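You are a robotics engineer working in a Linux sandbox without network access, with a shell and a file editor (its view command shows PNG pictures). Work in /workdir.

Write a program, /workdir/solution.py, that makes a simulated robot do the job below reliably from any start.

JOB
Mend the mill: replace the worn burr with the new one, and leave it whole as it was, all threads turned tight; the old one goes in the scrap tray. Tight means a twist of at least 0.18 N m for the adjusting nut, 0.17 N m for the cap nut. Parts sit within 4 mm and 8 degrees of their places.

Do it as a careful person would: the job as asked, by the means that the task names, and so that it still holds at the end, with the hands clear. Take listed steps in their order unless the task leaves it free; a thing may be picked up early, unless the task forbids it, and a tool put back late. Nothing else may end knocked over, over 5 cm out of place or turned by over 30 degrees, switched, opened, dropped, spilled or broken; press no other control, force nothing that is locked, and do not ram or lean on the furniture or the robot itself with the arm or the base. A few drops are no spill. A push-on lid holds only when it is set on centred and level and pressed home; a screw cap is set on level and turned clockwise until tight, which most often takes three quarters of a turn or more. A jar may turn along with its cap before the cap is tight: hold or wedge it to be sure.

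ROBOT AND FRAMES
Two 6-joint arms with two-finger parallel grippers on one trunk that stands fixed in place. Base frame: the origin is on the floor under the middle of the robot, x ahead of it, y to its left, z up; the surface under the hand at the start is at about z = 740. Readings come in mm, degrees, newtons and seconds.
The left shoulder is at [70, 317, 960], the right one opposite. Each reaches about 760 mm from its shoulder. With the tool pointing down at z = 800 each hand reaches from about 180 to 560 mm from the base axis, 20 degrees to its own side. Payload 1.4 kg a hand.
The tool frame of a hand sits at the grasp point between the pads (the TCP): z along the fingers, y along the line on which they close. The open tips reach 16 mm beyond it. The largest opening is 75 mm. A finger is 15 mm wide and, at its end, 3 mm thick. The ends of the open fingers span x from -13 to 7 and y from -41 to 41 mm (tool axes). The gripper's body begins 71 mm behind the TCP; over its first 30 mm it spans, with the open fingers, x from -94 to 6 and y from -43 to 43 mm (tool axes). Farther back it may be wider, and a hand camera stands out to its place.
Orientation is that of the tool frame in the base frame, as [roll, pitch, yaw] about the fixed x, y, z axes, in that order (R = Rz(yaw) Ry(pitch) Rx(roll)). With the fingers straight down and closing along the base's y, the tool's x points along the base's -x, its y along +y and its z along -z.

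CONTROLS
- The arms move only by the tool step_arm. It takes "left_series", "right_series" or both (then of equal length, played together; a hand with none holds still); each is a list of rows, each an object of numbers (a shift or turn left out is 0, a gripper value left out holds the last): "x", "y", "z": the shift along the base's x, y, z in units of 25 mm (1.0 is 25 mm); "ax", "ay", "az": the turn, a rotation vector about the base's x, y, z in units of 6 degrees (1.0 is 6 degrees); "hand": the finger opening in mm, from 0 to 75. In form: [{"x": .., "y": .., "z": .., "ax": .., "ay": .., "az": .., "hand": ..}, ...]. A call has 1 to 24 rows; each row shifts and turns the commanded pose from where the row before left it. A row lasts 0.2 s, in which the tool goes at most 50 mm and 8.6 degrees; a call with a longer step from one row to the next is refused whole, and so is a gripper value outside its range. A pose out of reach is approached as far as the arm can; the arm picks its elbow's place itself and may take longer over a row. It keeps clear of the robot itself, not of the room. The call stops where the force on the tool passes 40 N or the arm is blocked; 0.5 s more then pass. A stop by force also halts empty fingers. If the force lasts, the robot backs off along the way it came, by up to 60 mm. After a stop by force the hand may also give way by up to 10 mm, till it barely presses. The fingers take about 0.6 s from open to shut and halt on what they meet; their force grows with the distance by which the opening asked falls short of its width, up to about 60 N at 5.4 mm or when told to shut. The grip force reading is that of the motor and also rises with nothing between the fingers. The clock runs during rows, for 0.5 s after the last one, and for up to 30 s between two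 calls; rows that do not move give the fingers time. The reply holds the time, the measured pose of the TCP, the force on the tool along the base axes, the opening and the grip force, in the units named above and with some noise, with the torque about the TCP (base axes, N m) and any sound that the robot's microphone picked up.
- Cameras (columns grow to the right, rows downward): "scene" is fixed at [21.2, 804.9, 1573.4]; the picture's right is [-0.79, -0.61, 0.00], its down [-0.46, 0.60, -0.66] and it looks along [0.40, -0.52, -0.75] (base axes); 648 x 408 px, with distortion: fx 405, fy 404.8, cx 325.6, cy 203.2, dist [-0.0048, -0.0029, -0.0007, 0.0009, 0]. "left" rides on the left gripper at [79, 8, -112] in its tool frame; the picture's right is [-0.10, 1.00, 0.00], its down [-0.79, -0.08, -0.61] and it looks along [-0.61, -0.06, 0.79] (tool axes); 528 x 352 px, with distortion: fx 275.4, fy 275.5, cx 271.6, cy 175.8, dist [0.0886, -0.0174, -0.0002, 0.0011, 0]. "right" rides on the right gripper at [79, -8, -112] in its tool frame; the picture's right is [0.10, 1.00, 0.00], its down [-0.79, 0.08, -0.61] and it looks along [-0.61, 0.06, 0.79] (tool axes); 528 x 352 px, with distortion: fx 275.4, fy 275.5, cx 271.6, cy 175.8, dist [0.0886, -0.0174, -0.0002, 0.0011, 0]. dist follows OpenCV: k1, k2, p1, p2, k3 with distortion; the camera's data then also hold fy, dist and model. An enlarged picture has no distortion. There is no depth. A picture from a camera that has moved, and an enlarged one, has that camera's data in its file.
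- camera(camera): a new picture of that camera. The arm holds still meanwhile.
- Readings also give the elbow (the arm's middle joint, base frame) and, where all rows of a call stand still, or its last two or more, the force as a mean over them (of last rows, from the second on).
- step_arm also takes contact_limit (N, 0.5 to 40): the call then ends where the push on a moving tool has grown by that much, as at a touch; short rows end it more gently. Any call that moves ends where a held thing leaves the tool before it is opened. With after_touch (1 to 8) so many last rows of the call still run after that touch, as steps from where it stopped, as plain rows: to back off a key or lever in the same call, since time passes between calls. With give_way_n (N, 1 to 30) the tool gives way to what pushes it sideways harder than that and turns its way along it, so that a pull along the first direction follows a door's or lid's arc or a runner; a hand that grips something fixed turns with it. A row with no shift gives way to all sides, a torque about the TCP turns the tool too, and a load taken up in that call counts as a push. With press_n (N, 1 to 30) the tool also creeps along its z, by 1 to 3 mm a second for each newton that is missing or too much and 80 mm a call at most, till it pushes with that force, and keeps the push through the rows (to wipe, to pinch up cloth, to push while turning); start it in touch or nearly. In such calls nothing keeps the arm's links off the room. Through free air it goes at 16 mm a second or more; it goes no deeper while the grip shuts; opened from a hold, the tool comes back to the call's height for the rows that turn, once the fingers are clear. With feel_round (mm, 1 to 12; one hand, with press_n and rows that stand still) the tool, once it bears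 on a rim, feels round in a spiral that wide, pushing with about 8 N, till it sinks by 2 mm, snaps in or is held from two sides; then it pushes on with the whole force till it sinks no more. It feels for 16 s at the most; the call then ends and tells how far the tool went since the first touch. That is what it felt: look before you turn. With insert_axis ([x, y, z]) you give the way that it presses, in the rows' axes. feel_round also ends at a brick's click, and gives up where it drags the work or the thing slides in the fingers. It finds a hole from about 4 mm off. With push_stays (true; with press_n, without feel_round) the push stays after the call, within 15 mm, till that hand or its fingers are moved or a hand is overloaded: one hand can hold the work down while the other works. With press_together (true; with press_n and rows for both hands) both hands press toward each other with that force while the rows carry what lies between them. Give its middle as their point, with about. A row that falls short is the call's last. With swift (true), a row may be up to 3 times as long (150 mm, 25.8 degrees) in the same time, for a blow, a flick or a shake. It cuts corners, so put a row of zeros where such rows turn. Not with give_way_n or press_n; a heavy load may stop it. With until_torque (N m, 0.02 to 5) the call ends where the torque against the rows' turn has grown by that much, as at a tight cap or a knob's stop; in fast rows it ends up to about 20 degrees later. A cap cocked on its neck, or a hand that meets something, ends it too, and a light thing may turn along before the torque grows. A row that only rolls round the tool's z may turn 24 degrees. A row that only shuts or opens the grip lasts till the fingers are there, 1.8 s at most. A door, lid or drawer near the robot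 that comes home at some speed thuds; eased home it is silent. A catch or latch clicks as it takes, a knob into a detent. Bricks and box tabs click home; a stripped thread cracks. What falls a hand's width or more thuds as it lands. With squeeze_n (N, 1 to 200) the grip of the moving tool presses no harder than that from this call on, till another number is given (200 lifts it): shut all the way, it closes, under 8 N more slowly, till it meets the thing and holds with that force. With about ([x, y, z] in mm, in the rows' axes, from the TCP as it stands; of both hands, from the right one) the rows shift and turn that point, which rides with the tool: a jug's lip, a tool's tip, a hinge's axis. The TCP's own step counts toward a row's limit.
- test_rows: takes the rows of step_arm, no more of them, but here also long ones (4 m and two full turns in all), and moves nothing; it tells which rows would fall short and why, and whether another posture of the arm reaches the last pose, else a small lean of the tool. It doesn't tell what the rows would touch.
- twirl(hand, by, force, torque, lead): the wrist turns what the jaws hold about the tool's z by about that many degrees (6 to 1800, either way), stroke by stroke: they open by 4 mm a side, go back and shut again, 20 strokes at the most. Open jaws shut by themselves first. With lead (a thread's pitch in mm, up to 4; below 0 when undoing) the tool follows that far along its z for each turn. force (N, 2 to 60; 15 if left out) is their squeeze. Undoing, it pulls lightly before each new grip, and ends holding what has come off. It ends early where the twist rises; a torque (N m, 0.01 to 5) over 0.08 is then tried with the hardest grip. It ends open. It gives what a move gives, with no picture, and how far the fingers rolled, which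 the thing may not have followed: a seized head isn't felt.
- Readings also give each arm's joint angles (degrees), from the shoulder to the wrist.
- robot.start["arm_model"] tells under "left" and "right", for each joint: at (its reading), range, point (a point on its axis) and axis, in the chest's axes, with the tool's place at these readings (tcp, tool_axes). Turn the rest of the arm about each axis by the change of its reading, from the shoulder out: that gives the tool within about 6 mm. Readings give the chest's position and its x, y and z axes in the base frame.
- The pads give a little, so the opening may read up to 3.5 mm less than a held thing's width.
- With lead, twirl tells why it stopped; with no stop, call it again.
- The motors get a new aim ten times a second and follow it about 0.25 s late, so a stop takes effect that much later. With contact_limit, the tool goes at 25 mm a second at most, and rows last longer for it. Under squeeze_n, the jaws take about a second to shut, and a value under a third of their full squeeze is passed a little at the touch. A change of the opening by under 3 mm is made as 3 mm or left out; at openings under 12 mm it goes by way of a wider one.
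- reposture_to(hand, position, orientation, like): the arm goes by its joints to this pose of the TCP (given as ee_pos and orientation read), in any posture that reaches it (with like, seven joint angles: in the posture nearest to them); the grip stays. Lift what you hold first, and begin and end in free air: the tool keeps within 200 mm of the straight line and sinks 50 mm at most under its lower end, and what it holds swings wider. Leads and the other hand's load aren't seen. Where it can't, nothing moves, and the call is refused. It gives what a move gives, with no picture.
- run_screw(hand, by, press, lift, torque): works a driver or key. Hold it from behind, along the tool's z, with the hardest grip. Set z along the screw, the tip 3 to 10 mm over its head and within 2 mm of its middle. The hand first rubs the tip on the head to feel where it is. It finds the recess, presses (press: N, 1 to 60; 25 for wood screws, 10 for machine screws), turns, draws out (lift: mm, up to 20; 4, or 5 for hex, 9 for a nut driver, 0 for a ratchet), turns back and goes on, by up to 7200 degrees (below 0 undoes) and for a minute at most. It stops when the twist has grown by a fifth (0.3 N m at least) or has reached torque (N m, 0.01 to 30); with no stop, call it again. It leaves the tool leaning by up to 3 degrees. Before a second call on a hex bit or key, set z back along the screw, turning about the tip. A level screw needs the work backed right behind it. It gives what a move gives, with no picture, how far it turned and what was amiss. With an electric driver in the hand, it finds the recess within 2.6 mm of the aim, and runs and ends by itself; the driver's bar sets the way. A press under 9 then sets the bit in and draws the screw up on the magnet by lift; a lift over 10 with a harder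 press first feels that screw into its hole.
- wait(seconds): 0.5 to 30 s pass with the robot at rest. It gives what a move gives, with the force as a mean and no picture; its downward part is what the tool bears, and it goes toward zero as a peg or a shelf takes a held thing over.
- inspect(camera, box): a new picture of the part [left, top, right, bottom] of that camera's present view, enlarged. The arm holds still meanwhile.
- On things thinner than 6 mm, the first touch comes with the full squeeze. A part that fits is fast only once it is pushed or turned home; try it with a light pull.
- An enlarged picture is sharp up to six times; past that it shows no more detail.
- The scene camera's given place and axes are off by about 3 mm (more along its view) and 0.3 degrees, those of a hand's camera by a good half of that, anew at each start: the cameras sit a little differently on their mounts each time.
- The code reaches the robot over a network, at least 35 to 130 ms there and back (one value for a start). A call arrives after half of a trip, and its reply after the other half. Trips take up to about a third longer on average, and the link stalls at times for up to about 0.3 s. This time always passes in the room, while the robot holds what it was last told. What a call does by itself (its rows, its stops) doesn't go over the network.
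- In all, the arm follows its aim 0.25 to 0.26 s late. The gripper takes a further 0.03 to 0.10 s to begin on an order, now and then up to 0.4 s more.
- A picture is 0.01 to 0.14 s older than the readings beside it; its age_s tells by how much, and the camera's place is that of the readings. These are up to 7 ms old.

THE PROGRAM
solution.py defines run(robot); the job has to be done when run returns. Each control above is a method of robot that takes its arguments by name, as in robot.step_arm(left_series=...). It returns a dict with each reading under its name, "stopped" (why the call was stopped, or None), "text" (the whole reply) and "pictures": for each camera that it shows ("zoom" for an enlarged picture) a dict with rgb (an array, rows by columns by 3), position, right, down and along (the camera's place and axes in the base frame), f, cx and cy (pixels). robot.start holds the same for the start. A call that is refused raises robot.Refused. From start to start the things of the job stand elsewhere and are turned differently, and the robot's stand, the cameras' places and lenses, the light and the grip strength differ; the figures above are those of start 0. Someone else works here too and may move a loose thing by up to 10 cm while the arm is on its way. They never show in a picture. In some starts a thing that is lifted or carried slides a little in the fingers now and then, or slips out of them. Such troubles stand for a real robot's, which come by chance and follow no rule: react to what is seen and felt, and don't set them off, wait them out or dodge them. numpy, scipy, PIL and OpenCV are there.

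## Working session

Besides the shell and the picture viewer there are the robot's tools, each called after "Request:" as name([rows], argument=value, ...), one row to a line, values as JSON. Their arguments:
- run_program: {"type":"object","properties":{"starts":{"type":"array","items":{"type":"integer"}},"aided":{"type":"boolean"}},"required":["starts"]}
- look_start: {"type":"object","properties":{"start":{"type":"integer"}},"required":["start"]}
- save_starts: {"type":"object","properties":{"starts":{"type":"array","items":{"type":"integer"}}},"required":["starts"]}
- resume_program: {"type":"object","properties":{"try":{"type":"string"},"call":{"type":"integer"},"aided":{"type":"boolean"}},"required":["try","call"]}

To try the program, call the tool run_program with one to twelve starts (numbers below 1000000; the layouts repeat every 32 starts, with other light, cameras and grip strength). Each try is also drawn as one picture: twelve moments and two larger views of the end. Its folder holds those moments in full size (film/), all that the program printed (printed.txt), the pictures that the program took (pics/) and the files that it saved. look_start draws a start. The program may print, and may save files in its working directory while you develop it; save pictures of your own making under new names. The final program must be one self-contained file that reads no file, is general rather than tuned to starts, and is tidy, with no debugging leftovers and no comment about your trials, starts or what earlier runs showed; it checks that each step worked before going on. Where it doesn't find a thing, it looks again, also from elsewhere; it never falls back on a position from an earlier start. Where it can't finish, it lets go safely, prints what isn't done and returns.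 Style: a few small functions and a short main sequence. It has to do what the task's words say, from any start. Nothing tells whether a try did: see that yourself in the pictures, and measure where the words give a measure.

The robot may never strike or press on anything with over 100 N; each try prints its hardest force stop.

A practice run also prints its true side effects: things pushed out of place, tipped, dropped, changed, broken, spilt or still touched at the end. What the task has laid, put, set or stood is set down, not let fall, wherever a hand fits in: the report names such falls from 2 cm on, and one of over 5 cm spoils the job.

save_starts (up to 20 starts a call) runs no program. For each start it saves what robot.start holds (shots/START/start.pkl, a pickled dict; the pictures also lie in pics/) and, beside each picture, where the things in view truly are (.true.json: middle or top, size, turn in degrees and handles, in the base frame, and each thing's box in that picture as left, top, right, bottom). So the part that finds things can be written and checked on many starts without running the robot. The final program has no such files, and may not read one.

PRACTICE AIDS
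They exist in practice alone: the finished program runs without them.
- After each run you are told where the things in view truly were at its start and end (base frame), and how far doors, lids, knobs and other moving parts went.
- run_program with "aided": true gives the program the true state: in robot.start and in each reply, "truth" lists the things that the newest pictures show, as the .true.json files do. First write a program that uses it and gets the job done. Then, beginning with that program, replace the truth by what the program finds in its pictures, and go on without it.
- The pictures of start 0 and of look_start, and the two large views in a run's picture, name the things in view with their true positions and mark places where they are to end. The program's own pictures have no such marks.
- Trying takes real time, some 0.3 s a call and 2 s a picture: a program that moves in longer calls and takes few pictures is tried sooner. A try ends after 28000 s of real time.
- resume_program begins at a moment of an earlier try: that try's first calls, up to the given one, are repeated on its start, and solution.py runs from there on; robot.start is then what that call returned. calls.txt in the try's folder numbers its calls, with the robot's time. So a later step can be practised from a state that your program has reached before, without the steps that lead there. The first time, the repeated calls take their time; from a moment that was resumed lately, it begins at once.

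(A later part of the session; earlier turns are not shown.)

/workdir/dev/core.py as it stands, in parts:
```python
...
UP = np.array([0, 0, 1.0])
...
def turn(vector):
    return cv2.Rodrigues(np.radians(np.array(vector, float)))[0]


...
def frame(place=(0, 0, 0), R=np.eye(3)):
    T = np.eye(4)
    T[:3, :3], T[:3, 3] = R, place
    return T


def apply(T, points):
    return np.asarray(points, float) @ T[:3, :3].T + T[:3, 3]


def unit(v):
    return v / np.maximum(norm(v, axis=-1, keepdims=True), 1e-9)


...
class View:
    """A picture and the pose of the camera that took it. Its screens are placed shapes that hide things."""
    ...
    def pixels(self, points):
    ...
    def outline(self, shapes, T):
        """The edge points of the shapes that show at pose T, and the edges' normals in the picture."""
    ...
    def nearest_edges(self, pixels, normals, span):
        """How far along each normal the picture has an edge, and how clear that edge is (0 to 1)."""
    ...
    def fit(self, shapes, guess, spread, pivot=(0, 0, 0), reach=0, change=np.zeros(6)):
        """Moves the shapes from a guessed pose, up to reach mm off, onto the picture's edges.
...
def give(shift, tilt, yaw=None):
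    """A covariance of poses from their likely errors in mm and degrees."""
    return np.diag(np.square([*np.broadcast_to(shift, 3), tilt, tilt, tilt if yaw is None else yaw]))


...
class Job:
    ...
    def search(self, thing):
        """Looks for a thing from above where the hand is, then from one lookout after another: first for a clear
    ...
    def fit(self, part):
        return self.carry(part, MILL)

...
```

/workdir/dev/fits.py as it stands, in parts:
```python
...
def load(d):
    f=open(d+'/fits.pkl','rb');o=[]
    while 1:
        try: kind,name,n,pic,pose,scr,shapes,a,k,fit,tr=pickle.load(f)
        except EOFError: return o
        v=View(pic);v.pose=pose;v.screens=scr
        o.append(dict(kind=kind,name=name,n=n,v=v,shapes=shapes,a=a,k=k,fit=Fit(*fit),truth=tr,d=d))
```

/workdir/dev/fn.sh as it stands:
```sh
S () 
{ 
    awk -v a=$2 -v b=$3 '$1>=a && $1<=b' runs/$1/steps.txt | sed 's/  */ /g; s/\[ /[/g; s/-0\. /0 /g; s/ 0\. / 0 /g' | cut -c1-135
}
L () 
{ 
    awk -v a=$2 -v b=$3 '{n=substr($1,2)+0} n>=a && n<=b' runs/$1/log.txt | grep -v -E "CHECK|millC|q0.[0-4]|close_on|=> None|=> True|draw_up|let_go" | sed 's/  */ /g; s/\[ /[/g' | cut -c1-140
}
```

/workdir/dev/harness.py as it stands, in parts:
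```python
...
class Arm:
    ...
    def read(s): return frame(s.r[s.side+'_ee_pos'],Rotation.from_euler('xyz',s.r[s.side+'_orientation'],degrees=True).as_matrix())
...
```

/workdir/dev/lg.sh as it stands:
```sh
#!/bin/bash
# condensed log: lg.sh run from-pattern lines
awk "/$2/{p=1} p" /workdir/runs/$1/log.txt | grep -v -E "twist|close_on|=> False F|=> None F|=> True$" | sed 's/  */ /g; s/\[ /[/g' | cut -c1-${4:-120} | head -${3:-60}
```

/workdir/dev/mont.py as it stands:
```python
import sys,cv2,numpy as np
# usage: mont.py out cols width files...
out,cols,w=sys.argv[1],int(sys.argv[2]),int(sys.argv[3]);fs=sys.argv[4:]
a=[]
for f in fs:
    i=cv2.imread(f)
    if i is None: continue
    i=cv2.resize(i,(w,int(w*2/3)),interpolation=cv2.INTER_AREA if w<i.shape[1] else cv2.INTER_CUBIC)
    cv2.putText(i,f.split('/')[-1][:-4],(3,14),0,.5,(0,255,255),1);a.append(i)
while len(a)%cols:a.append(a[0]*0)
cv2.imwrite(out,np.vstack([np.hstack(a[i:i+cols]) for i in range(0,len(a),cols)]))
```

```bash
cd /workdir; . dev/fn.sh; grep -n "CHECKPOINT" runs/035_start69/log.txt | cut -c1-80; dev/lg.sh 035_start69 "CHECKPOINT.*fit adjusting" 90 150
```

```text
48:#59 t66  CHECKPOINT 59 remove cap nut
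171:#236 t353  CHECKPOINT 236 remove crank
207:#291 t410  CHECKPOINT 291 remove cover
233:#337 t458  CHECKPOINT 337 remove adjusting nut
356:#514 t748  CHECKPOINT 514 remove spacer
382:#552 t790  CHECKPOINT 552 scrap worn burr
410:#600 t840  CHECKPOINT 600 fit new burr
434:#663 t901  CHECKPOINT 663 fit spacer
458:#707 t946  CHECKPOINT 707 fit adjusting nut
504:#840 t1079  CHECKPOINT 840 recover adjusting nut
561:#1007 t1251  CHECKPOINT 1007 recover adjusting nut
594:#1062 t1318  CHECKPOINT 1062 recover adjusting nut
614:#1092 t1352  CHECKPOINT 1092 recover adjusting nut
668:#1241 t1502  CHECKPOINT 1241 recover adjusting nut
725:#1408 t1673  CHECKPOINT 1408 recover adjusting nut
782:#1553 t1829  CHECKPOINT 1553 recover adjusting nut
910:#1781 t2188  CHECKPOINT 1781 tighten adjusting nut
924:#1811 t2217  CHECKPOINT 1811 fit cover
948:#1866 t2271  CHECKPOINT 1866 fit crank
996:#1976 t2375  CHECKPOINT 1976 point crank
1002:#1981 t2379  CHECKPOINT 1981 fit cap nut
1118:#2162 t2688  CHECKPOINT 2162 lock cap nut
#707 t946 CHECKPOINT 707 fit adjusting nut
#707 t946 carry adjusting nut mill
#707 t946 plan adjusting nut mill
#707 t946 => (left, [-3.6 0. 17.8]y180t15, [392.7 99.6 740.2]y-31t0, [528.1 290.6 853. ]y1t0, mill)
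#707 t946 take adjusting nut [392.7 99.6 740.2]y-31t0 [-3.6 0. 17.8]y180t15
#711 t951 see nut q0.94 [-0. 0. 0. -0.1 0.1 -0. ] n 167
#717 t956 see nut q0.94 [0. -0. -0. -0. -0.1 -0. ] n 231
#721 t960 draw_up adjusting nut
#723 t962 see nut q1.00 [-0.2 0.1 -0.2 -0.4 -0.1 -0. ] n 185
#723 t962 see nut q1.00 [-0.1 0.1 -0.3 -0.4 -0.1 -0. ] n 185
#723 t962 put_on adjusting nut [528.1 290.6 853. ]y1t0
#728 t969 see millC q0.85 [-0.2 1. 0.4 0.3 -0. -0.2] n 261
#729 t969 see nut q0.93 [0.7 0.4 -0.3 0.1 -0.2 -0. ] n 184
#729 t969 see nut q0.93 [0.7 0.4 -0.4 0.2 -0.3 -0. ] n 183
#735 t975 see millC q0.88 [0.5 1.6 -0.8 0.1 0. 0.1] n 243
#742 t981 slide adjusting nut [528.1 290.6 853. ]y51t0 -5 3
#755 t994 => (6.12, 15.25) F [1.1 0.6 5.6] [-0.03 0.15 -0.01] w 30.7
#755 t994 slide adjusting nut [528.1 290.6 853. ]y51t0 10 52
#757 t997 => (8.71, 17.41) F [-3.6 0.4 -3.8] [-0.01 -0.08 -0.01] w 30.7
#759 t1000 see millC q0.83 [-0.3 -1.6 1. -0. -0.1 -0.3] n 266
#760 t1000 see nut q0.96 [0.2 0.3 -0.4 -0.4 -0.6 -0. ] n 183
#760 t1000 see nut q0.96 [0.2 0.3 -0.4 -0.4 -0.6 -0. ] n 183
#764 t1003 see millC q0.90 [-0.3 0.2 -0.8 0.1 0.1 0. ] n 240
#771 t1009 slide adjusting nut [528.1 290.6 853. ]y51t0 -5 3
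#783 t1021 => (6.22, 13.93) F [0.4 -1. 7.2] [0.01 0.17 0. ] w 30.7
#783 t1021 slide adjusting nut [528.1 290.6 853. ]y51t0 10 52
#786 t1026 => (21.36, 14.86) F [-5.7 0.4 -2.3] [0.04 -0.1 -0.01] w 30.7
#788 t1028 see millC q0.86 [-0. -0.8 0.3 -0.1 -0. -0.1] n 276
#789 t1028 see nut q0.96 [0. -0. -0. -0. -0. -0.] n 180
#789 t1028 see nut q0.96 [0.7 0.1 -0.4 -0.1 -0.3 -0. ] n 179
#795 t1034 see millC q0.88 [-0.2 0.9 -0.3 0. 0.1 0.1] n 242
#798 t1037 slide adjusting nut [528.1 290.6 853. ]y51t0 -5 3
#811 t1050 => (5.74, 16.90) F [2.3 -1.4 7. ] [-0.02 0.13 0.04] w 30.4
#811 t1050 slide adjusting nut [528.1 290.6 853. ]y51t0 10 52
#813 t1052 => (7.17, 18.57) F [-4.5 -0.4 -3.5] [-0.09 -0.18 0. ] w 30.4
#815 t1055 see millC q0.88 [-0.3 -0.5 -0.3 -0. 0.1 -0. ] n 283
#816 t1055 see nut q0.97 [0.3 0. 0. -0.3 -0.7 -0. ] n 180
#816 t1055 see nut q0.98 [0.3 0. -0.1 -0.4 11.3 -0. ] n 180
#818 t1058 see millC q0.91 [1. 1.2 -0.1 -0. -0.1 0.2] n 249
#825 t1064 slide adjusting nut [528.1 290.6 853. ]y51t0 -5 3
#838 t1077 => (6.09, 16.31) F [3.9 -1. 6.9] [0.02 0.32 0.02] w 30.4
#838 t1077 slide adjusting nut [528.1 290.6 853. ]y51t0 10 52
#840 t1079 => (7.20, 18.89) F [-5.7 -0.2 -4.9] [-0.07 -0.26 -0.14] w 30.4
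#840 t1079 CHECKPOINT 840 recover adjusting nut
#840 t1079 recover adjusting nut
#840 t1079 empty_hand adjusting nut
#846 t1090 slide adjusting nut [392. 100. 740.]y-31t0 -5 -30 10
#856 t1100 => (0.62, 13.06) F [-3.1 1.9 8.8] [-0.03 0.17 -0.03] w 30.4
#857 t1101 let_go adjusting nut {}
#859 t1104 search adjusting nut
#863 t1107 see millC q0.64 [6.4 -7.5 -3.8 -0.1 -1. 0.2] n 191
#865 t1107 see nut q1.00 [-6.8 3.2 -0.6 -0. -0.1 0. ] n 85
#865 t1107 see nut1 q0.34 [-0.2 0.4 -1.5 0. 0.7 -2.5] n 64
#869 t1114 see millC q0.83 [-2.2 -0.7 0.7 -0. 0.7 -0.6] n 398
#869 t1114 carry adjusting nut mill
#869 t1114 plan adjusting nut mill
#869 t1114 => (left, [-3.6 0. 17.8]y180t15, [389. 103.3 740. ]y-31t0, [528.1 290.6 853. ]y1t0, mill)
#869 t1114 take adjusting nut [389. 103.3 740. ]y-31t0 [-3.6 0. 17.8]y180t15
#873 t1119 see nut q0.93 [3.4 0.8 -1.2 -0.1 0.2 -0. ] n 165
#881 t1126 see nut q0.96 [-0.2 -0.8 0.1 -0.1 -0.1 -0. ] n 229
#884 t1129 draw_up adjusting nut
#886 t1131 see nut q1.00 [0.6 -1. -0.3 -0.5 -0.1 -0. ] n 176
#886 t1131 see nut q1.00 [0.6 -1. -0.3 -0.5 -0.2 -0. ] n 176
#886 t1131 put_on adjusting nut [528.1 290.6 853. ]y1t0
#891 t1139 see millC q0.86 [0.9 2.9 0.3 0.3 -0.1 0.2] n 268
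#892 t1139 see nut q0.93 [0.2 -0.1 -0.5 0.2 -0.2 -0. ] n 179
#892 t1139 see nut q0.93 [0.2 -0.1 -0.5 0.3 -0.3 -0. ] n 179
#895 t1142 see millC q0.89 [-0.1 -0.1 -0.1 0. 0. -0.1] n 244
#902 t1148 slide adjusting nut [528.1 290.6 853. ]y51t0 -5 3
#914 t1160 => (5.76, 13.58) F [1.7 -1.7 6.5] [0.05 0.29 0.01] w 30.4
#914 t1160 slide adjusting nut [528.1 290.6 853. ]y51t0 10 52
#916 t1162 => (12.49, 13.27) F [-1.7 -0.5 -1.4] [-0.04 -0.08 -0.01] w 30.4
#918 t1165 see millC q0.85 [-0.5 -0.5 0. 0. 0. -0.1] n 255
#919 t1165 see nut q0.91 [0. -0. -0. -0. -0. -0.] n 180
#919 t1165 see nut q0.91 [0. -0.1 -0.1 -0.2 11.5 -0. ] n 180
#926 t1171 see millC q0.88 [-0.4 -0.6 -0.3 -0. 0. -0. ] n 245
#933 t1178 slide adjusting nut [528.1 290.6 853. ]y51t0 -5 3
#946 t1190 => (6.12, 15.72) F [2.2 -0.2 5.9] [0. 0.05 0.03] w 30.4
#946 t1190 slide adjusting nut [528.1 290.6 853. ]y51t0 10 52
#949 t1195 => (18.63, 17.49) F [-4.9 -0.7 -2.6] [-0.03 -0.09 0.02] w 30.4
#951 t1197 see millC q0.86 [-0.2 0. -0.1 -0. 0. 0. ] n 271
#952 t1197 see nut q0.96 [0.2 -0. -0.2 -0.1 -0.4 -0. ] n 179
#952 t1197 see nut q0.97 [0.2 -0. -0.3 -0.1 11.6 -0. ] n 180
#960 t1204 see millC q0.89 [-0.1 -0.4 0.1 0.1 -0.1 -0.1] n 244
#963 t1207 slide adjusting nut [528.1 290.6 853. ]y51t0 -5 3
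#975 t1219 => (5.96, 14.05) F [2.3 -0.6 5.1] [0.03 0.1 0. ] w 30.4
#975 t1219 slide adjusting nut [528.1 290.6 853. ]y51t0 10 52
#978 t1223 => (20.34, 15.62) F [-0.3 0.9 -4.3] [-0.01 -0.09 -0.02] w 30.4
#980 t1225 see millC q0.88 [-0.3 -0.2 -0.4 -0.1 0.1 0. ] n 280
#981 t1225 see nut q0.99 [-0.1 0. -0.1 -0.1 -0.2 -0. ] n 180
```

```bash
cd /workdir; cat > dev/stats.py <<'EOF'
import sys,re,glob,collections
import numpy as np
D=collections.defaultdict(list)
for pat in sys.argv[1:]:
  for f in sorted(glob.glob(f'/workdir/runs/{pat}*/log.txt')):
    L=open(f).read().split('\n');run=f.split('/')[-2]
    for i,l in enumerate(L):
        m=re.search(r'slide (.*?) \[.*?\]y\S+ (-?\d+) (-?[\d.]+)( \d+)?$',l)
        if m:
            r=next(x for x in L[i+1:] if '=> (' in x or 'CHECKPOINT' in x or 'END' in x)
            m2=re.search(r'=> \((-?[\d.]+), ([\d.]+)\) F \[(.*?)\]',r)
            if m2: D[(m.group(1),int(m.group(2)),round(float(m.group(3))) if int(m.group(2))<0 else 0)].append((float(m2.group(1)),float(m2.group(2)),float(m2.group(3).split()[2]),run))
for k,v in sorted(D.items()):
    if k[1]<0: print(k,' '.join('%.1f'%x[0]+('' if x[1] else '!') for x in v))
EOF
python3 dev/stats.py 031 035
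```

```text
('adjusting nut', -5, -30) -1.6 -0.3 -1.4 0.0 -3.3 -2.9 -3.0 -1.8 -1.3 -2.5 0.6 -1.5 -2.7 0.3 -3.1 -0.1 -2.3 -3.5 -3.2 -2.8 -0.0 0.9 -1.6 -0.0 -0.5
('adjusting nut', -5, 3) 7.3 6.7 6.5 7.9 6.5 7.0 6.3 7.2 6.1 6.2 5.7 6.1 5.8 6.1 6.0 5.8 6.2 6.0 6.0 5.9 5.7 6.3 6.3 5.0 5.8 5.8 5.9 6.5 6.8 7.1 6.0 9.7 7.0 7.0 6.9 7.2 7.3 6.0 6.7 6.8 7.0
('cap nut', -5, -30) -1.6 0.2 -1.7 -2.0 -2.9 -2.4 -3.0 -2.8 -1.1 -2.4 -1.7 -3.0 -1.0 -3.0 -2.2 -2.4 0.6 -1.5 -1.1 -2.5
('cap nut', -5, 0) 5.4 4.9 4.4 5.0 4.9 4.9 4.8 3.7 5.1 4.1 4.9 5.2 6.5 4.7 5.4 3.5 5.0 5.1
('cover', -5, -30) -0.6 0.1 -0.1 0.3 -2.3 -2.3 -2.3 -2.6 -2.3 -0.5 -1.3 -2.0 -2.1 -2.7 -2.5 -0.8 -3.6 -0.1 -1.8 -1.0 -1.6
('cover', -5, -6) 0.0 -0.4 -1.3 -0.9 -1.0 -0.9 -0.5 -2.1 -1.3 -1.2 -1.1 -0.3 -0.2 -1.0 -0.3 -1.9 -1.1 -0.6
('crank', -5, -30) -2.0 1.1 -2.6 -1.3 -3.8 -3.5 -4.0 -0.9 -2.8 -3.4 -3.0 -2.1 -3.9 0.4 -3.2 -4.2 2.7 -3.1 -0.2 -1.9
('crank', -5, -6) -1.4 -1.4 -1.3 -1.5 -2.0 -1.4 -1.0 -2.7 -3.1 -3.2 -0.9 -1.0 -2.2 -2.1 -1.2 -2.1 -1.4 -1.5 -2.5 -1.9 -1.0
('fallen cap nut', -5, -30) -2.2 -1.8 0.1 -1.5 -4.8
('fallen worn burr', -5, -30) 1.2
('new burr', -5, -30) 1.1 1.3 1.6 0.8 0.7
('new burr', -5, -6) -0.1 -0.3 -1.0 -0.3 -0.6 -0.8 -0.2 -1.9 -0.5 -1.0 -0.5 0.2 -0.1 -0.3 0.2 -1.9 -0.4 -0.9
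('spacer', -5, -30) -1.5 -1.4 -1.6 -2.1 -2.5 -3.6 -3.4 -1.6 -1.6 -2.8 0.4 -3.5 -0.3 -0.9 -2.9 1.1 0.9 -2.0 -0.2 -1.0
('spacer', -5, -6) -1.2 -1.3 -2.3 -1.8 -1.7 -1.4 -1.3 -2.3 -0.9 -2.4 -0.6 -0.9 -1.0 -1.1 -1.3 -2.1 -2.5 -1.4 -1.6
('worn burr', -5, -30) -0.6 -0.2 -0.5 6.0 -0.4 -0.3 -0.2 2.4 -0.0 -0.1 3.3 0.3 -4.7 -1.0 -1.3 -1.3 0.4 1.1 -0.8 0.6 -1.7 -0.7 -0.6 1.9 0.3 0.9 -1.1 0.1 -0.5 -0.2 -0.1 1.7 -1.0 -2.7 5.6 1.4 -0.2 3.4 -1.6 1.9 -4.1
```

```bash
cd /workdir; . dev/fn.sh; L 035_start69 1553 1640 | head -50; echo; dev/lg.sh 035_start71 "CHECKPOINT.*scrap" 100 130 | grep -v "burr[12] "
```

```text
#1553 t1829 => (29.31, 17.14) F [-0.5 0. -2.2] [-0.04 -0.01 0.02] w 30.4
#1553 t1829 recover adjusting nut
#1553 t1829 empty_hand adjusting nut
#1559 t1839 slide adjusting nut [392. 100. 740.]y-31t0 -5 -30 10
#1569 t1849 => (-3.07, 10.86) F [-3.7 1.2 7.1] [-0.02 0.09 -0.01] w 30.4
#1572 t1853 search adjusting nut
#1576 t1856 maha 4.4
#1578 t1856 see nut q1.00 [-5.3 6.5 1.3 -0.2 -0.1 0. ] n 89
#1582 t1863 carry adjusting nut mill
#1582 t1863 plan adjusting nut mill
#1582 t1863 => (left, [-3.6 0. 17.8]y180t15, [391. 102.2 740. ]y-32t0, [528.1 290.6 853. ]y0t0, mill)
#1582 t1863 take adjusting nut [391. 102.2 740. ]y-32t0 [-3.6 0. 17.8]y180t15
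#1586 t1868 see nut q0.95 [-0. 0. 0. -0.1 0.1 -0. ] n 165
#1589 t1871 see nut q0.96 [-0.2 0.9 -0.7 -0.1 -0.2 -0. ] n 229
#1593 t1875 see nut q1.00 [0.1 -1. -0. -0.8 -0.1 -0. ] n 182
#1593 t1875 see nut q1.00 [0.1 -1. -0. -0.8 -0.1 -0. ] n 181
#1593 t1875 put_on adjusting nut [528.1 290.6 853. ]y0t0
#1599 t1882 see nut q0.92 [0.3 -0.1 -0.4 0.2 -0.2 -0. ] n 182
#1599 t1882 see nut q0.92 [0.3 -0.1 -0.4 0.2 -0.2 -0. ] n 182
#1611 t1893 slide adjusting nut [528.1 290.6 853. ]y50t0 -5 3
#1623 t1905 => (6.76, 13.55) F [-0.5 -0.4 3.9] [-0.05 0. -0.01] w 30.4
#1623 t1905 screw adjusting nut 0.12
#1623 t1905 twist adjusting nut -100
#1624 t1908 => False F [-5.8 -1.5 1.1] [-0.03 -0.06 0.09] w 30.4
#1630 t1917 twist adjusting nut -100 7 until_torque=0.15
#1632 t1922 => False F [-2.6 -0.2 0.7] [-0.1 0.17 0.07] w 31.0
#1637 t1930 twist adjusting nut -100 7 until_torque=0.15
#1639 t1936 => False F [2.9 -1.1 3.6] [0.02 0.04 0.1 ] w 31.0

#518 t790 CHECKPOINT 518 scrap worn burr
#518 t790 carry worn burr scrap tray
#518 t790 plan worn burr scrap tray
#518 t790 => (left, [-3.6 0. 33.5]y180t15, [383.4 72.2 818. ]y-35t0, [376. -92. 740.]y-52t0, None)
#518 t790 take worn burr [383.4 72.2 818. ]y-35t0 [-3.6 0. 33.5]y180t15
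#522 t797 see millC q0.86 [-1. 0.2 -0. -0. 0. -0.2] n 274
#525 t800 see millC q0.86 [0.3 -0.1 -0. 0.1 -0. 0.1] n 271
#526 t800 see burr q0.89 [-0.4 0.2 0.5 0.1 -0.4 0. ] n 130
#532 t806 draw_up worn burr
#532 t806 slide worn burr [383.2 72.5 818.5]y-35t0 6 10
#534 t809 => (10.43, 0) F [1.3 -2.1 -1.5] [0.04 0. 0.03] w 16.6
#534 t809 slide worn burr [383.2 72.5 818.5]y-35t0 10 93.53
#543 t821 => (99.50, 0) F [-0.1 0. -2.6] [-0.02 -0.03 0.02] w 16.6
#545 t822 see burr q0.89 [0. -0. -0. -0. 0. 0.] n 167
#545 t822 see burr q0.89 [0.2 0.1 0.5 -0.2 0. 0. ] n 167
#545 t822 set_down worn burr [376. -92. 740.]y-52t0
#549 t827 see burr q0.95 [-0. 0. 0. 0. -0. 0.] n 169
#549 t827 see burr q0.95 [0. -0. -0. 0. -0. 0.] n 169
#550 t829 slide worn burr [376. -92. 740.]y-52t0 -5 -30 13
#556 t835 => (0.06, 13.62) F [-6.3 8.7 5.4] [-0.06 -0.02 0.03] w 16.6
#557 t836 let_go worn burr {}
#560 t839 see burr q0.91 [-0. -0. 0. -0. -0.1 0. ] n 188
#560 t839 => False
#560 t839 carry worn burr scrap tray
#560 t839 plan worn burr scrap tray
#560 t839 => (right, [-3.6 0. 33.5]y180t15, [377.7 -93.4 742.3]y33t0, [494. -138.7 744. ]y20t0, scrap tray)
#563 t845 take worn burr [377.7 -93.4 742.3]y33t0 [-3.6 0. 33.5]y180t15
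#567 t851 see burr q0.12 [0.3 0.1 -0.4 0.1 -0. -0. ] n 153
#567 t851 CHECKPOINT 567 recover worn burr
#567 t851 recover worn burr
#567 t851 empty_hand worn burr
#570 t855 search worn burr
#573 t858 get_bearings
#575 t858 see mill q0.31 [16.7 12.7 24.1 12.7 -5.1 -10.1] n 354
#576 t858 see mill q0.37 [-17.1 -57.2 0. -6.2 4.8 -10.8] n 357
#579 t866 get_bearings
#581 t866 see mill q0.70 [30.6 44.6 -2.5 -1.9 2.3 2.9] n 368
#582 t866 see millC q0.56 [5.7 -4.4 -7.2 1.5 -1.3 1.2] n 405
#585 t873 get_bearings
#589 t876 get_bearings
#591 t876 see mill q0.79 [0. -0. -0.1 0. 0. 0. ] n 175
#592 t876 see mill q0.35 [-3.3 -55.2 12.8 -11.9 -6. -1.9] n 278
#595 t884 get_bearings
#597 t884 see mill q0.71 [0.6 0.6 -0.6 -0.1 -0. -0.1] n 171
#600 t889 get_bearings
#602 t889 see mill q0.33 [0.1 0.4 0. 0.2 0. -0. ] n 272
#603 t889 see mill q0.38 [-2.8 5.8 14.9 -2.3 -2.6 0.1] n 410
#610 t903 see millC q0.72 [-1.7 -2.6 -0.7 0.2 -0.4 0.5] n 420
#615 t908 see millC q0.95 [-2.1 0.1 0.7 -0. 0.5 0. ] n 75
#617 t908 see burr q0.93 [-0.1 0. 0.1 -0.1 0. -0. ] n 151
#617 t908 search scrap tray
#621 t913 see millC q0.90 [-1.3 0.6 0.6 0.2 0.4 -0. ] n 71
#623 t913 see tray q0.91 [-1.2 -1.5 -1.9 -0.3 0.1 -0.1] n 216
#627 t919 see millC q0.80 [1.8 -1.1 0.1 0.2 0.1 -0.2] n 425
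#627 t919 carry worn burr scrap tray
#627 t919 plan worn burr scrap tray
#627 t919 => (right, [-3.6 0. 33.5]y180t15, [377.9 -95.1 740. ]y33t0, [493.9 -151.8 744. ]y19t0, scrap tray)
#630 t924 take worn burr [377.9 -95.1 740. ]y33t0 [-3.6 0. 33.5]y180t15
#634 t930 see burr q0.10 [0.1 0.2 -1.7 0. -0. -0. ] n 152
#634 t930 CHECKPOINT 634 recover worn burr
#634 t930 recover worn burr
#634 t930 empty_hand worn burr
#637 t934 search worn burr
#640 t938 get_bearings
#642 t938 see mill q0.63 [15.5 17.2 -33.9 -10.2 2.5 1. ] n 343
#643 t938 see mill q0.39 [54.9 -20.9 -1.3 -9.2 -10.5 -18.9] n 338
#646 t945 get_bearings
#648 t945 see mill q0.70 [47.3 -25.8 -2.3 2.1 2.1 8.8] n 369
#649 t945 see millC q0.56 [0.3 -1.7 -0. 3.1 2.8 -1.2] n 410
#652 t952 get_bearings
#656 t955 get_bearings
#658 t955 see mill q0.79 [45.6 30.8 -3.3 -1.7 4. -7.8] n 174
#659 t955 see mill q0.30 [40.8 -26.5 -37.5 -1.4 -4.7 -0.2] n 360
#662 t964 get_bearings
#664 t964 see mill q0.73 [41.4 30.8 5.3 -3.5 4.7 -17.8] n 167
#667 t969 get_bearings
#669 t969 see mill q0.29 [18.7 -2.3 44.7 8.9 -5.1 0.8] n 295
#670 t969 see mill q0.38 [1.8 1.9 0.1 -4.8 3.3 -1.8] n 368
#677 t983 see millC q0.82 [0.2 0.1 0.2 -0.2 0. 0.5] n 421
#682 t987 see millC q0.97 [-1.6 0.7 0.6 0. 0.5 -0. ] n 67
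#684 t987 see burr q0.89 [1. 1.7 2.2 -0.1 -0. 0.1] n 149
#684 t987 search scrap tray
#688 t992 see millC q0.94 [-1.8 0.4 0.6 0. 0.4 -0. ] n 68
#690 t992 see tray q0.99 [13.7 -14.8 -4.7 1.4 0.8 -6.2] n 223
#694 t997 see millC q0.80 [1.1 -0.9 0.3 0. 0.1 0. ] n 425
#694 t997 carry worn burr scrap tray
#694 t997 plan worn burr scrap tray
#694 t997 => (right, [-3.6 0. 33.5]y180t15, [378. -95.4 740. ]y33t0, [509.3 -161.4 744. ]y17t0, scrap tray)
#697 t1003 take worn burr [378. -95.4 740. ]y33t0 [-3.6 0. 33.5]y180t15
#701 t1009 see burr q0.10 [-11.3 14. -5.7 -0. -0. 0. ] n 153
#701 t1009 CHECKPOINT 701 recover worn burr
#701 t1009 recover worn burr
#701 t1009 empty_hand worn burr
#704 t1013 search worn burr
#707 t1016 get_bearings
#709 t1016 see mill q0.81 [5.2 5.9 -8.6 -4.1 5.7 0.1] n 339
```

```bash
cd /workdir; . dev/fn.sh; head -70 runs/035_start71/log.txt | sed 's/  */ /g' | cut -c1-120; ls runs/035_start71/v05[789]* runs/035_start71/v064*; cd runs/035_start71; python3 ../../dev/mont.py /tmp/m.png 3 520 v0575* v0581* v0582* v0591* v0642* v0649*
```

```text
#0 t0 survey
#0 t0 see gripF q1.00 [-1.9 -2.7 2.1 0. 0. -0. ] n 119
#3 t4 see gripF q0.99 [-0.7 -0.2 2.2 0.1 0. -0.1] n 117
#7 t11 get_bearings
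#9 t11 see mill q0.68 [ 6.4 17.4 6.4 -1.6 1.1 11.1] n 369
#10 t11 see mill q0.28 [ 5.8 -22.4 -49.3 5.5 3.7 5.7] n 407
#11 t11 see millC q0.71 [ 4.2 4. 8.6 -2. 1.4 0.9] n 431
#15 t21 see millC q0.73 [-3.6 2.8 -1.4 -0.1 0.9 -0.7] n 415
#19 t25 see millC q0.75 [ 3.2 -1.5 1.4 -0.2 0. 0.5] n 418
#21 t25 see burr q0.86 [ 1.1 -0.4 -1.2 -0.3 -0.5 -0. ] n 125
#21 t25 see burr1 q0.57 [-1.8 0.1 2.2 -0. -0.3 -0.6] n 126
#21 t25 see burr2 q0.52 [ 4. -1.6 -4.9 -0.3 -0.3 -0.2] n 135
#22 t25 see tray q0.78 [-2.1 -1.6 -2. -0.3 0.2 -0.1] n 218
#24 t31 see millC q0.71 [-3.6 2.5 -0.3 0. 0.7 0. ] n 429
#27 t36 see millC q0.71 [ 1.3 2. 1.1 -0.1 -3.8 -0.2] n 181
#30 t38 see millC q0.00 [0. 0. 0. 0. 0. 0.] n 0
#35 t44 get_bearings
#37 t44 see mill q0.55 [29.2 41.1 -2.4 -0.4 2.8 -7.3] n 392
#38 t48 get_bearings
#40 t48 see mill q0.77 [27.2 33.2 -0.1 -1.6 -1.9 3. ] n 181
#41 t48 see mill q0.26 [ 40.7 -21.1 -17.1 1. 2.8 1.1] n 399
#42 t56 get_bearings
#44 t56 see mill q0.20 [ 2. 0.8 -1.8 0.2 -0.3 -0. ] n 420
#45 t60 get_bearings
#49 t63 crank_error 95.13
#53 t67 see millC q0.70 [-0.8 0.6 -2.1 0.5 0.4 -0.5] n 404
#54 t67 see crank q0.96 [-0.4 -0.6 -0.6 -0.3 -0.4 4.6] n 110
#54 t67 => -179.50
#54 t67 CHECKPOINT 54 remove cap nut
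#54 t67 carry cap nut None
#54 t67 plan cap nut None
#54 t67 => (left, [-3.6 0. 20.8]y180t15, [383.4 72.2 893. ]y-36t0, [440. 228. 740.]y-10t0, None)
#54 t67 take cap nut [383.4 72.2 893. ]y-36t0 [-3.6 0. 20.8]y180t15
#58 t74 see millC q0.87 [ 0.6 0.9 0.2 0.3 0.6 -0.4] n 259
#61 t76 see millC q0.89 [ 1.3 0.3 0.4 -0.1 0.1 0.2] n 338
#62 t76 see cap q0.95 [ 0.1 -0. -0.1 -0. 0.1 0. ] n 336
#62 t76 unscrew cap nut -36.01 [-3.6 0. 20.8]y180t15
#64 t80 close_on cap nut 200
#65 t81 => None F [-1.8 1.4 -0.2] [-0.07 -0.14 0.04] w 22.4
#65 t81 twist cap nut 100
#66 t85 => False F [-2.7 3.8 -0.3] [-0.11 0.01 -0.09] w 22.4
#69 t90 close_on cap nut 35
#70 t91 => None F [-4.4 2.2 0.7] [ 0.03 -0.11 0.01] w 22.7
#70 t91 twist cap nut 100
#71 t95 => False F [-1.4 1.9 0.8] [ 0.14 0.08 -0.09] w 22.7
#73 t100 close_on cap nut 35
#74 t101 => None F [ 0.1 -1.1 -0.4] [-0.03 0.05 0.02] w 23.0
#74 t101 twist cap nut 100
#75 t104 => False F [-3.2 3.3 0. ] [-0.06 0. -0.1 ] w 23.0
#77 t109 close_on cap nut 35
#78 t110 => None F [ 0.6 -0.6 1.2] [ 0.05 -0.03 0.05] w 23.0
#78 t110 twist cap nut 100
#79 t114 => False F [-2.2 2. -0.1] [ 0. 0.04 -0.07] w 23.0
#83 t120 close_on cap nut 35
#84 t121 => None F [-2.3 1.1 -0.2] [ 0.02 0.07 -0.02] w 22.7
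#84 t121 twist cap nut 100
#85 t125 => False F [-1.9 2. 0.2] [-0.03 0.02 -0.11] w 22.7
#88 t130 see millC q0.89 [ 1.1 0.6 0.4 0.1 0.2 -0.1] n 336
#89 t130 see cap q0.95 [ 0.7 -0.1 0.2 0.1 0.3 0. ] n 350
#90 t131 close_on cap nut 35
#91 t132 => None F [ 0.3 -1.2 1.1] [0.06 0.15 0. ] w 22.7
#91 t132 twist cap nut 100
#92 t136 => False F [ 1.8 -1.3 1.1] [ 0.04 0. -0.1 ] w 22.7
#96 t142 close_on cap nut 200
#97 t143 => None F [-0.5 0.3 0. ] [0.05 0.17 0.01] w 22.7
#97 t143 twist cap nut 100
#98 t147 => False F [ 3.1 -2. 1.1] [ 0.03 0.24 -0.09] w 22.7
#103 t154 close_on cap nut 35
#104 t155 => None F [ 1.9 -2.6 0.9] [0.06 0.03 0.01] w 23.0
#104 t155 twist cap nut 100
runs/035_start71/v0575_088_mill.jpg
runs/035_start71/v0576_089_mill.jpg
runs/035_start71/v0581_090_mill.jpg
runs/035_start71/v0582_091_millC.jpg
runs/035_start71/v0591_092_mill.jpg
runs/035_start71/v0592_093_mill.jpg
runs/035_start71/v0597_094_mill.jpg
runs/035_start71/v0642_106_mill.jpg
runs/035_start71/v0643_107_mill.jpg
runs/035_start71/v0648_108_mill.jpg
runs/035_start71/v0649_109_millC.jpg
```

View /tmp/m.png

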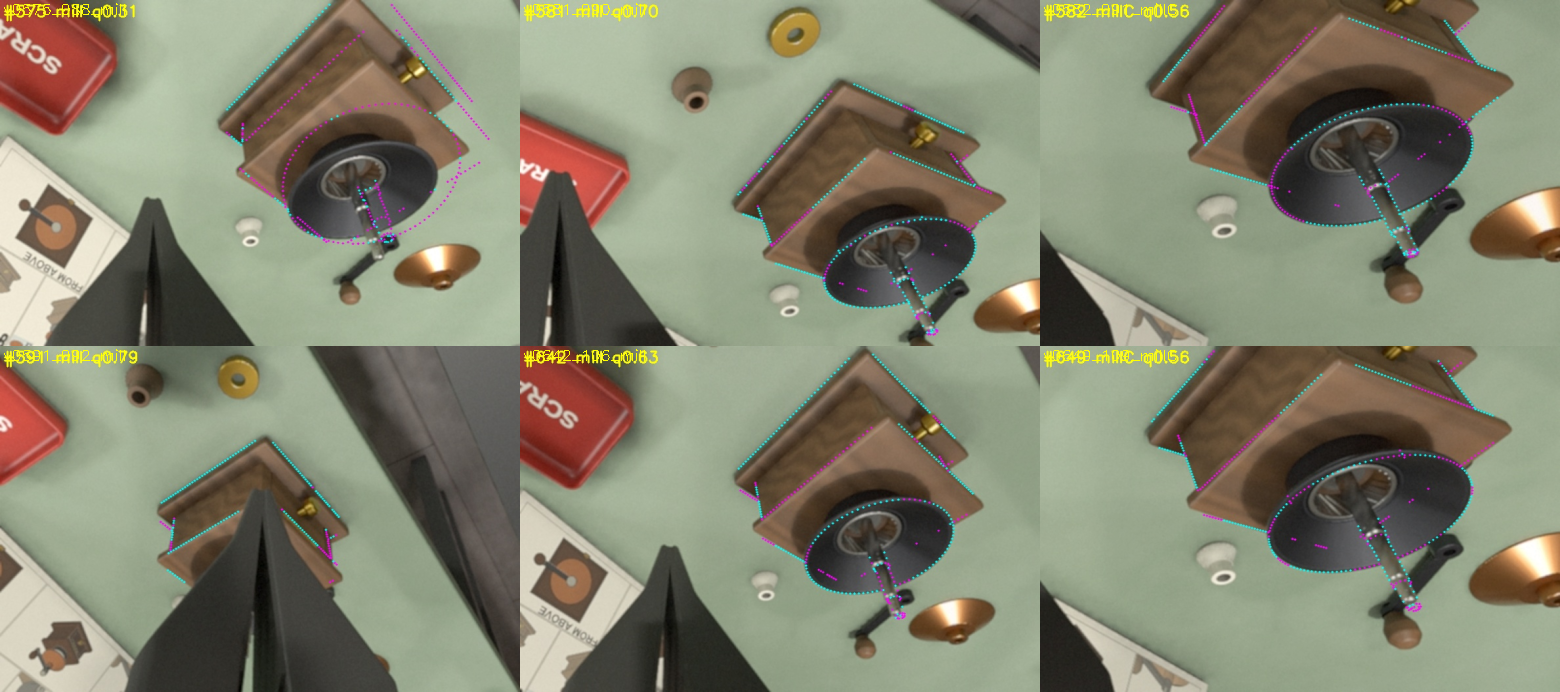

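```bash
cd /workdir; for r in runs/031_start* runs/035_start*; do echo ${r#runs/} $(awk '/CHECKPOINT/{exit} /get_bearings/{printf "| "} /crank_error/{printf "|| "} /see mill /{printf "S%s/%s ", substr($5,2),$NF} /see millC/{printf "c%s ",substr($5,2)}' $r/log.txt | sed 's/0\././g'); done
```

```text
031_start0 | S.74/399 c.78 c.77 c.77 c1.00 c.73 c.88 | S.63/251 | S.00/0 | | c.86
031_start11 | S.79/388 c.80 c.83 c.81 c.79 c.66 c.94 | S.74/355 c.72 c.75 c.73 c.89 c.00 c.00 c.85
031_start12 | S.75/224 c.63 c.73 c.65 c.62 c.81 c.00 | S.73/367 c.71 c.70 c.71 c.86 c.00 c.00 c.71
031_start16 | S.75/339 c.75 c.83 c.73 c.69 c.77 c.00 | S.52/433 S.00/0 | S.83/128 | | c.79
031_start17 | S.86/159 S.24/237 | S.84/420 c.86 c.85 c.87 c.89 c.00 | S.75/325 c.71 c.52 c.76 c.66 c.66 c.00 c.00 c.84
031_start22 | S.83/285 c.78 c.85 c.77 c.72 c.55 c.00 | S.84/440 c.89 c.84 c.91 c.67 c.00 c.00 c.82
031_start27 | S.73/184 S.36/246 | S.66/381 c.48 | S.76/399 c.74 c.80 c.74 c.00 | S.73/387 c.54 | S.94/148 S1.00/82 | S.74/132 | | | S.79/429 c.74 c.81 c.54 c.54 c.80
031_start3 | S.72/239 c.76 c.76 c.76 c.75 c.62 c.00 | S.74/422 c.74 c.74 c.76 c.67 c.00 c.00 c.77
035_start65 | S.75/384 S.26/288 c.76 c.83 c.74 c.95 c.64 c.75 | S.93/238 c.90 c.83 c.83 c.00 c.00 c.00 || c.84
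035_start69 | S.76/378 c.68 c.78 c.74 c.74 c.54 c.74 | S.94/100 S.00/0 | S.00/0 | | || c.78
035_start70 | S.74/393 c.70 c.83 c.75 c.77 c.79 c.00 | S.76/391 c.75 c.77 c.72 c.48 c.93 c.00 || c.83
035_start71 | S.68/369 S.28/407 c.71 c.73 c.75 c.71 c.71 c.00 | S.55/392 | S.77/181 S.26/399 | S.20/420 | || c.70
035_start72 | S.73/368 c.61 | S.69/376 c.65 c.64 c.59 c.65 c.00 | S.70/381 c.76 c.72 c.77 c.58 c.92 c.00 || c.66
035_start74 | S.77/310 c.69 c.66 c.76 c.73 c.70 c.00 | S.55/299 | S.78/99 S.68/117 | | || c.68
035_start77 | S.86/187 c.67 c.83 c.84 c.82 c.77 c.00 | S.78/301 S.56/227 c.84 c.69 c.77 c.68 c.00 c.00 || c.85
035_start79 | S.74/362 c.69 c.65 c.70 c.73 c.74 c.00 | S.72/387 S.00/0 S.53/114 S.00/57 c.64 c.81 c.66 c.77 c.00 c.00 || c.80
035_start82 | S.40/209 S.34/240 | S.76/148 S.39/351 | S.45/255 S.00/0 | S.70/23 | S.81/206 c.67 c.77 c.67 c.72 c.00 c.00 || c.79
035_start83 | S.76/243 S.27/338 c.67 c.76 c.70 c.70 c.83 c.00 | S.81/397 S.00/0 c.83 c.90 c.83 c.88 c.00 c.00 || c.73
035_start85 | S.81/321 c.85 c.79 c.85 c.79 c.63 c1.00 | S.67/400 c.72 c.66 c.67 c.00 c.00 c.00 || c.79
035_start87 | S.71/313 S.20/408 c.65 c.76 c.57 c.73 c.56 c.96 | S.68/307 c.78 c.65 c.72 c.00 c.00 c.00 || c.74
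```

```bash
cd /workdir; cat dev/fits.py; cat > /tmp/st.py <<'EOF'
import sys,pickle,glob;sys.path.insert(0,'/workdir/dev')
import core,numpy as np,collections
from core import *
def gen(run):
    f=open(f'/workdir/runs/{run}/fits.pkl','rb')
    while True:
        try: yield pickle.load(f)
        except EOFError: return
S=collections.defaultdict(list)
for run in sorted(x.split('/')[-1] for x in glob.glob('/workdir/runs/035_*')):
    k=0
    for kind,nm,n,pic,pose,screens,shapes,a,kw,f,truth in gen(run):
        if nm!='mill' or kind!='refine' or f[1]<0.6 or f[2]<200: continue
        T=f[0];dist=norm(apply(T,(0,0,130))-pose[:3,3])
        if dist<190: continue
        v=View(pic);v.pose=pose;v.screens=screens
        pts,nor=v.outline(shapes,T);px=v.pixels(apply(T,pts));off,clear=v.nearest_edges(px,nor,3)
        eye=apply(inv(T),pose[:3,3])
        # sign: outward in the picture
        c=v.pixels(apply(T,pts*[0.98,0.98,1]));sg=np.sign(((px-c)*nor).sum(1))
        for p,o,cl,s in zip(pts,off,clear,sg):
            r=np.hypot(*p[:2]);m=np.abs(p[:2]).max();side=np.dot(unit(p[:2]),unit(eye[:2]))
            if m>66 and p[2]<14: key=('base','top' if p[2]>7 else 'bot','near' if (eye[:2]*np.sign(p[:2]))[np.abs(p[:2]).argmax()]>68 else 'far')
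            elif p[2]<66.5 and m>50: key=('body',)
            elif p[2]<77 and m>55: key=('lid','top' if p[2]>71 else 'bot','near' if (eye[:2]*np.sign(p[:2]))[np.abs(p[:2]).argmax()]>60 else 'far')
            elif r<6: key=('shaft',int(p[2]//14*14))
            else: key=('ring',int(round(r/4)*4),int(round(p[2]/3)*3),'near' if side>0.3 else 'far')
            S[key].append((o*s*dist/pic['f'],cl,abs(o)<1.2 and cl>.25))
tot=sum(map(len,S.values()))
for k,v in sorted(S.items(),key=lambda kv:-len(kv[1])):
    v=np.array(v)
    if len(v)>tot*.003: print(k,'share %.3f ok %.2f clear %.2f off %.2f sd %.2f'%(len(v)/tot,v[:,2].mean(),(v[:,1]>.25).mean(),np.median(v[v[:,1]>.25,0]),v[v[:,1]>.25,0].std()))
EOF
python3 /tmp/st.py
```

```text
import sys;sys.path.insert(0,'/workdir/dev')
import core;from core import *;from tools import *;import glob
hook(core)
def load(d):
    f=open(d+'/fits.pkl','rb');o=[]
    while 1:
        try: kind,name,n,pic,pose,scr,shapes,a,k,fit,tr=pickle.load(f)
        except EOFError: return o
        v=View(pic);v.pose=pose;v.screens=scr
        o.append(dict(kind=kind,name=name,n=n,v=v,shapes=shapes,a=a,k=k,fit=Fit(*fit),truth=tr,d=d))
('lid', 'top', 'far') share 0.156 ok 0.80 clear 0.88 off 0.01 sd 0.31
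('ring', 48, 111, 'far') share 0.150 ok 0.94 clear 0.98 off 0.02 sd 0.26
('ring', 48, 108, 'near') share 0.111 ok 0.64 clear 0.96 off -0.17 sd 0.63
('lid', 'bot', 'near') share 0.109 ok 0.67 clear 0.94 off 0.05 sd 0.64
('ring', 48, 111, 'near') share 0.075 ok 0.76 clear 0.98 off 0.06 sd 0.53
('ring', 48, 108, 'far') share 0.054 ok 0.89 clear 0.99 off 0.01 sd 0.33
('ring', 24, 129, 'near') share 0.042 ok 0.76 clear 0.87 off -0.07 sd 0.40
('shaft', 154) share 0.039 ok 0.72 clear 0.98 off -0.01 sd 0.49
('base', 'bot', 'near') share 0.038 ok 0.89 clear 0.99 off -0.04 sd 0.45
('ring', 24, 129, 'far') share 0.037 ok 0.83 clear 0.95 off -0.18 sd 0.32
('base', 'top', 'far') share 0.036 ok 0.85 clear 0.97 off -0.08 sd 0.36
('body',) share 0.032 ok 0.51 clear 0.91 off 0.39 sd 0.55
('shaft', 140) share 0.026 ok 0.79 clear 0.98 off 0.07 sd 0.43
('ring', 12, 129, 'near') share 0.022 ok 0.77 clear 0.88 off 0.04 sd 0.40
('shaft', 112) share 0.014 ok 0.82 clear 0.98 off 0.03 sd 0.42
('shaft', 126) share 0.013 ok 0.86 clear 0.98 off 0.02 sd 0.33
('ring', 12, 141, 'far') share 0.010 ok 0.77 clear 0.98 off -0.04 sd 0.53
('ring', 20, 129, 'far') share 0.009 ok 0.85 clear 0.98 off -0.18 sd 0.28
('ring', 12, 129, 'far') share 0.008 ok 0.83 clear 0.93 off -0.09 sd 0.37
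('ring', 12, 138, 'far') share 0.003 ok 0.76 clear 0.93 off -0.09 sd 0.49
('ring', 12, 132, 'far') share 0.003 ok 0.67 clear 0.90 off -0.15 sd 0.53
```

```bash
cd /workdir; cat > /tmp/st2.py <<'EOF'
import sys,pickle,glob;sys.path.insert(0,'/workdir/dev')
import core,numpy as np,collections
from core import *
def gen(run):
    f=open(f'/workdir/runs/{run}/fits.pkl','rb')
    while True:
        try: yield pickle.load(f)
        except EOFError: return
rng=np.random.default_rng(1);R=[];Q=[]
for run in sorted(x.split('/')[-1] for x in glob.glob('/workdir/runs/035_*')):
    for kind,nm,n,pic,pose,screens,shapes,a,kw,f,truth in gen(run):
        if nm!='mill' or kind!='refine': continue
        T=f[0];dist=norm(apply(T,(0,0,130))-pose[:3,3]);Q.append((dist,f[1],f[2],f[2]/max(f[1],.01)))
        if f[1]<0.62 or f[2]<110 or rng.random()>(0.6 if dist>190 else 0.05): continue
        v=View(pic);v.pose=pose;v.screens=screens
        for k in range(5):
            d=rng.normal(size=6)*np.repeat([rng.choice([6,15,30]),3],3)
            G=T@frame(130*UP+d[:3],turn(d[3:]))@frame(-130*UP)
            g=v.fit(shapes,G,give(20,4),130*UP,reach=rng.choice([0,30]))
            R.append((dist,g.quality,g.count,norm(apply(g.pose,130*UP)-apply(T,130*UP)),f[1]))
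R=np.array(R);Q=np.array(Q);np.savez('/tmp/st2.npz',R=R,Q=Q)
for lo,hi in((0,190),(190,230),(230,600)):
    r=R[(R[:,0]>lo)&(R[:,0]<=hi)];q=Q[(Q[:,0]>lo)&(Q[:,0]<=hi)&(Q[:,2]>30)]
    print('dist',lo,hi,'real q pct',np.percentile(q[:,1],[0,1,5,25,50]).round(2),len(q))
    for a,b in((0,.4),(.4,.5),(.5,.55),(.55,.6),(.6,.65),(.65,.7),(.7,1.1)):
        s=r[(r[:,1]>=a)&(r[:,1]<b)&(r[:,2]>=110)]
        if len(s): print('  q',a,b,len(s),'err pct50/90/max',np.percentile(s[:,3],[50,90,100]).round(1))
EOF
time python3 /tmp/st2.py
```

```text
dist 0 190 real q pct [0.66 0.7  0.76 0.83 0.86] 407
  q 0 0.4 1 err pct50/90/max [25.3 25.3 25.3]
  q 0.4 0.5 4 err pct50/90/max [ 9.6 11.4 11.8]
  q 0.7 1.1 51 err pct50/90/max [0.1 1.  1.1]
dist 190 230 real q pct [0.63 0.75 0.8  0.83 0.86] 223
  q 0 0.4 10 err pct50/90/max [16.9 58.4 84.6]
  q 0.4 0.5 21 err pct50/90/max [12.7 27.9 54.3]
  q 0.5 0.55 5 err pct50/90/max [ 5.8 12.3 16. ]
  q 0.55 0.6 5 err pct50/90/max [ 9.6 10.3 10.5]
  q 0.6 0.65 5 err pct50/90/max [3.9 4.7 4.9]
  q 0.65 0.7 5 err pct50/90/max [1.  4.1 5.3]
  q 0.7 1.1 270 err pct50/90/max [0.1 0.3 2.6]
dist 230 600 real q pct [0.48 0.56 0.61 0.69 0.75] 215
  q 0 0.4 69 err pct50/90/max [31.8 58.2 92.4]
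  q 0.4 0.5 12 err pct50/90/max [12.9 48.  62.5]
  q 0.5 0.55 7 err pct50/90/max [ 8.7 12.8 13.3]
  q 0.55 0.6 13 err pct50/90/max [ 6.5 12.1 15.4]
  q 0.6 0.65 36 err pct50/90/max [ 0.8 14.6 40.8]
  q 0.65 0.7 61 err pct50/90/max [ 0.2 11.5 24.1]
  q 0.7 1.1 235 err pct50/90/max [ 0.   0.3 40.3]
real	4m20.903s
user	4m17.076s
sys	0m8.252s
```

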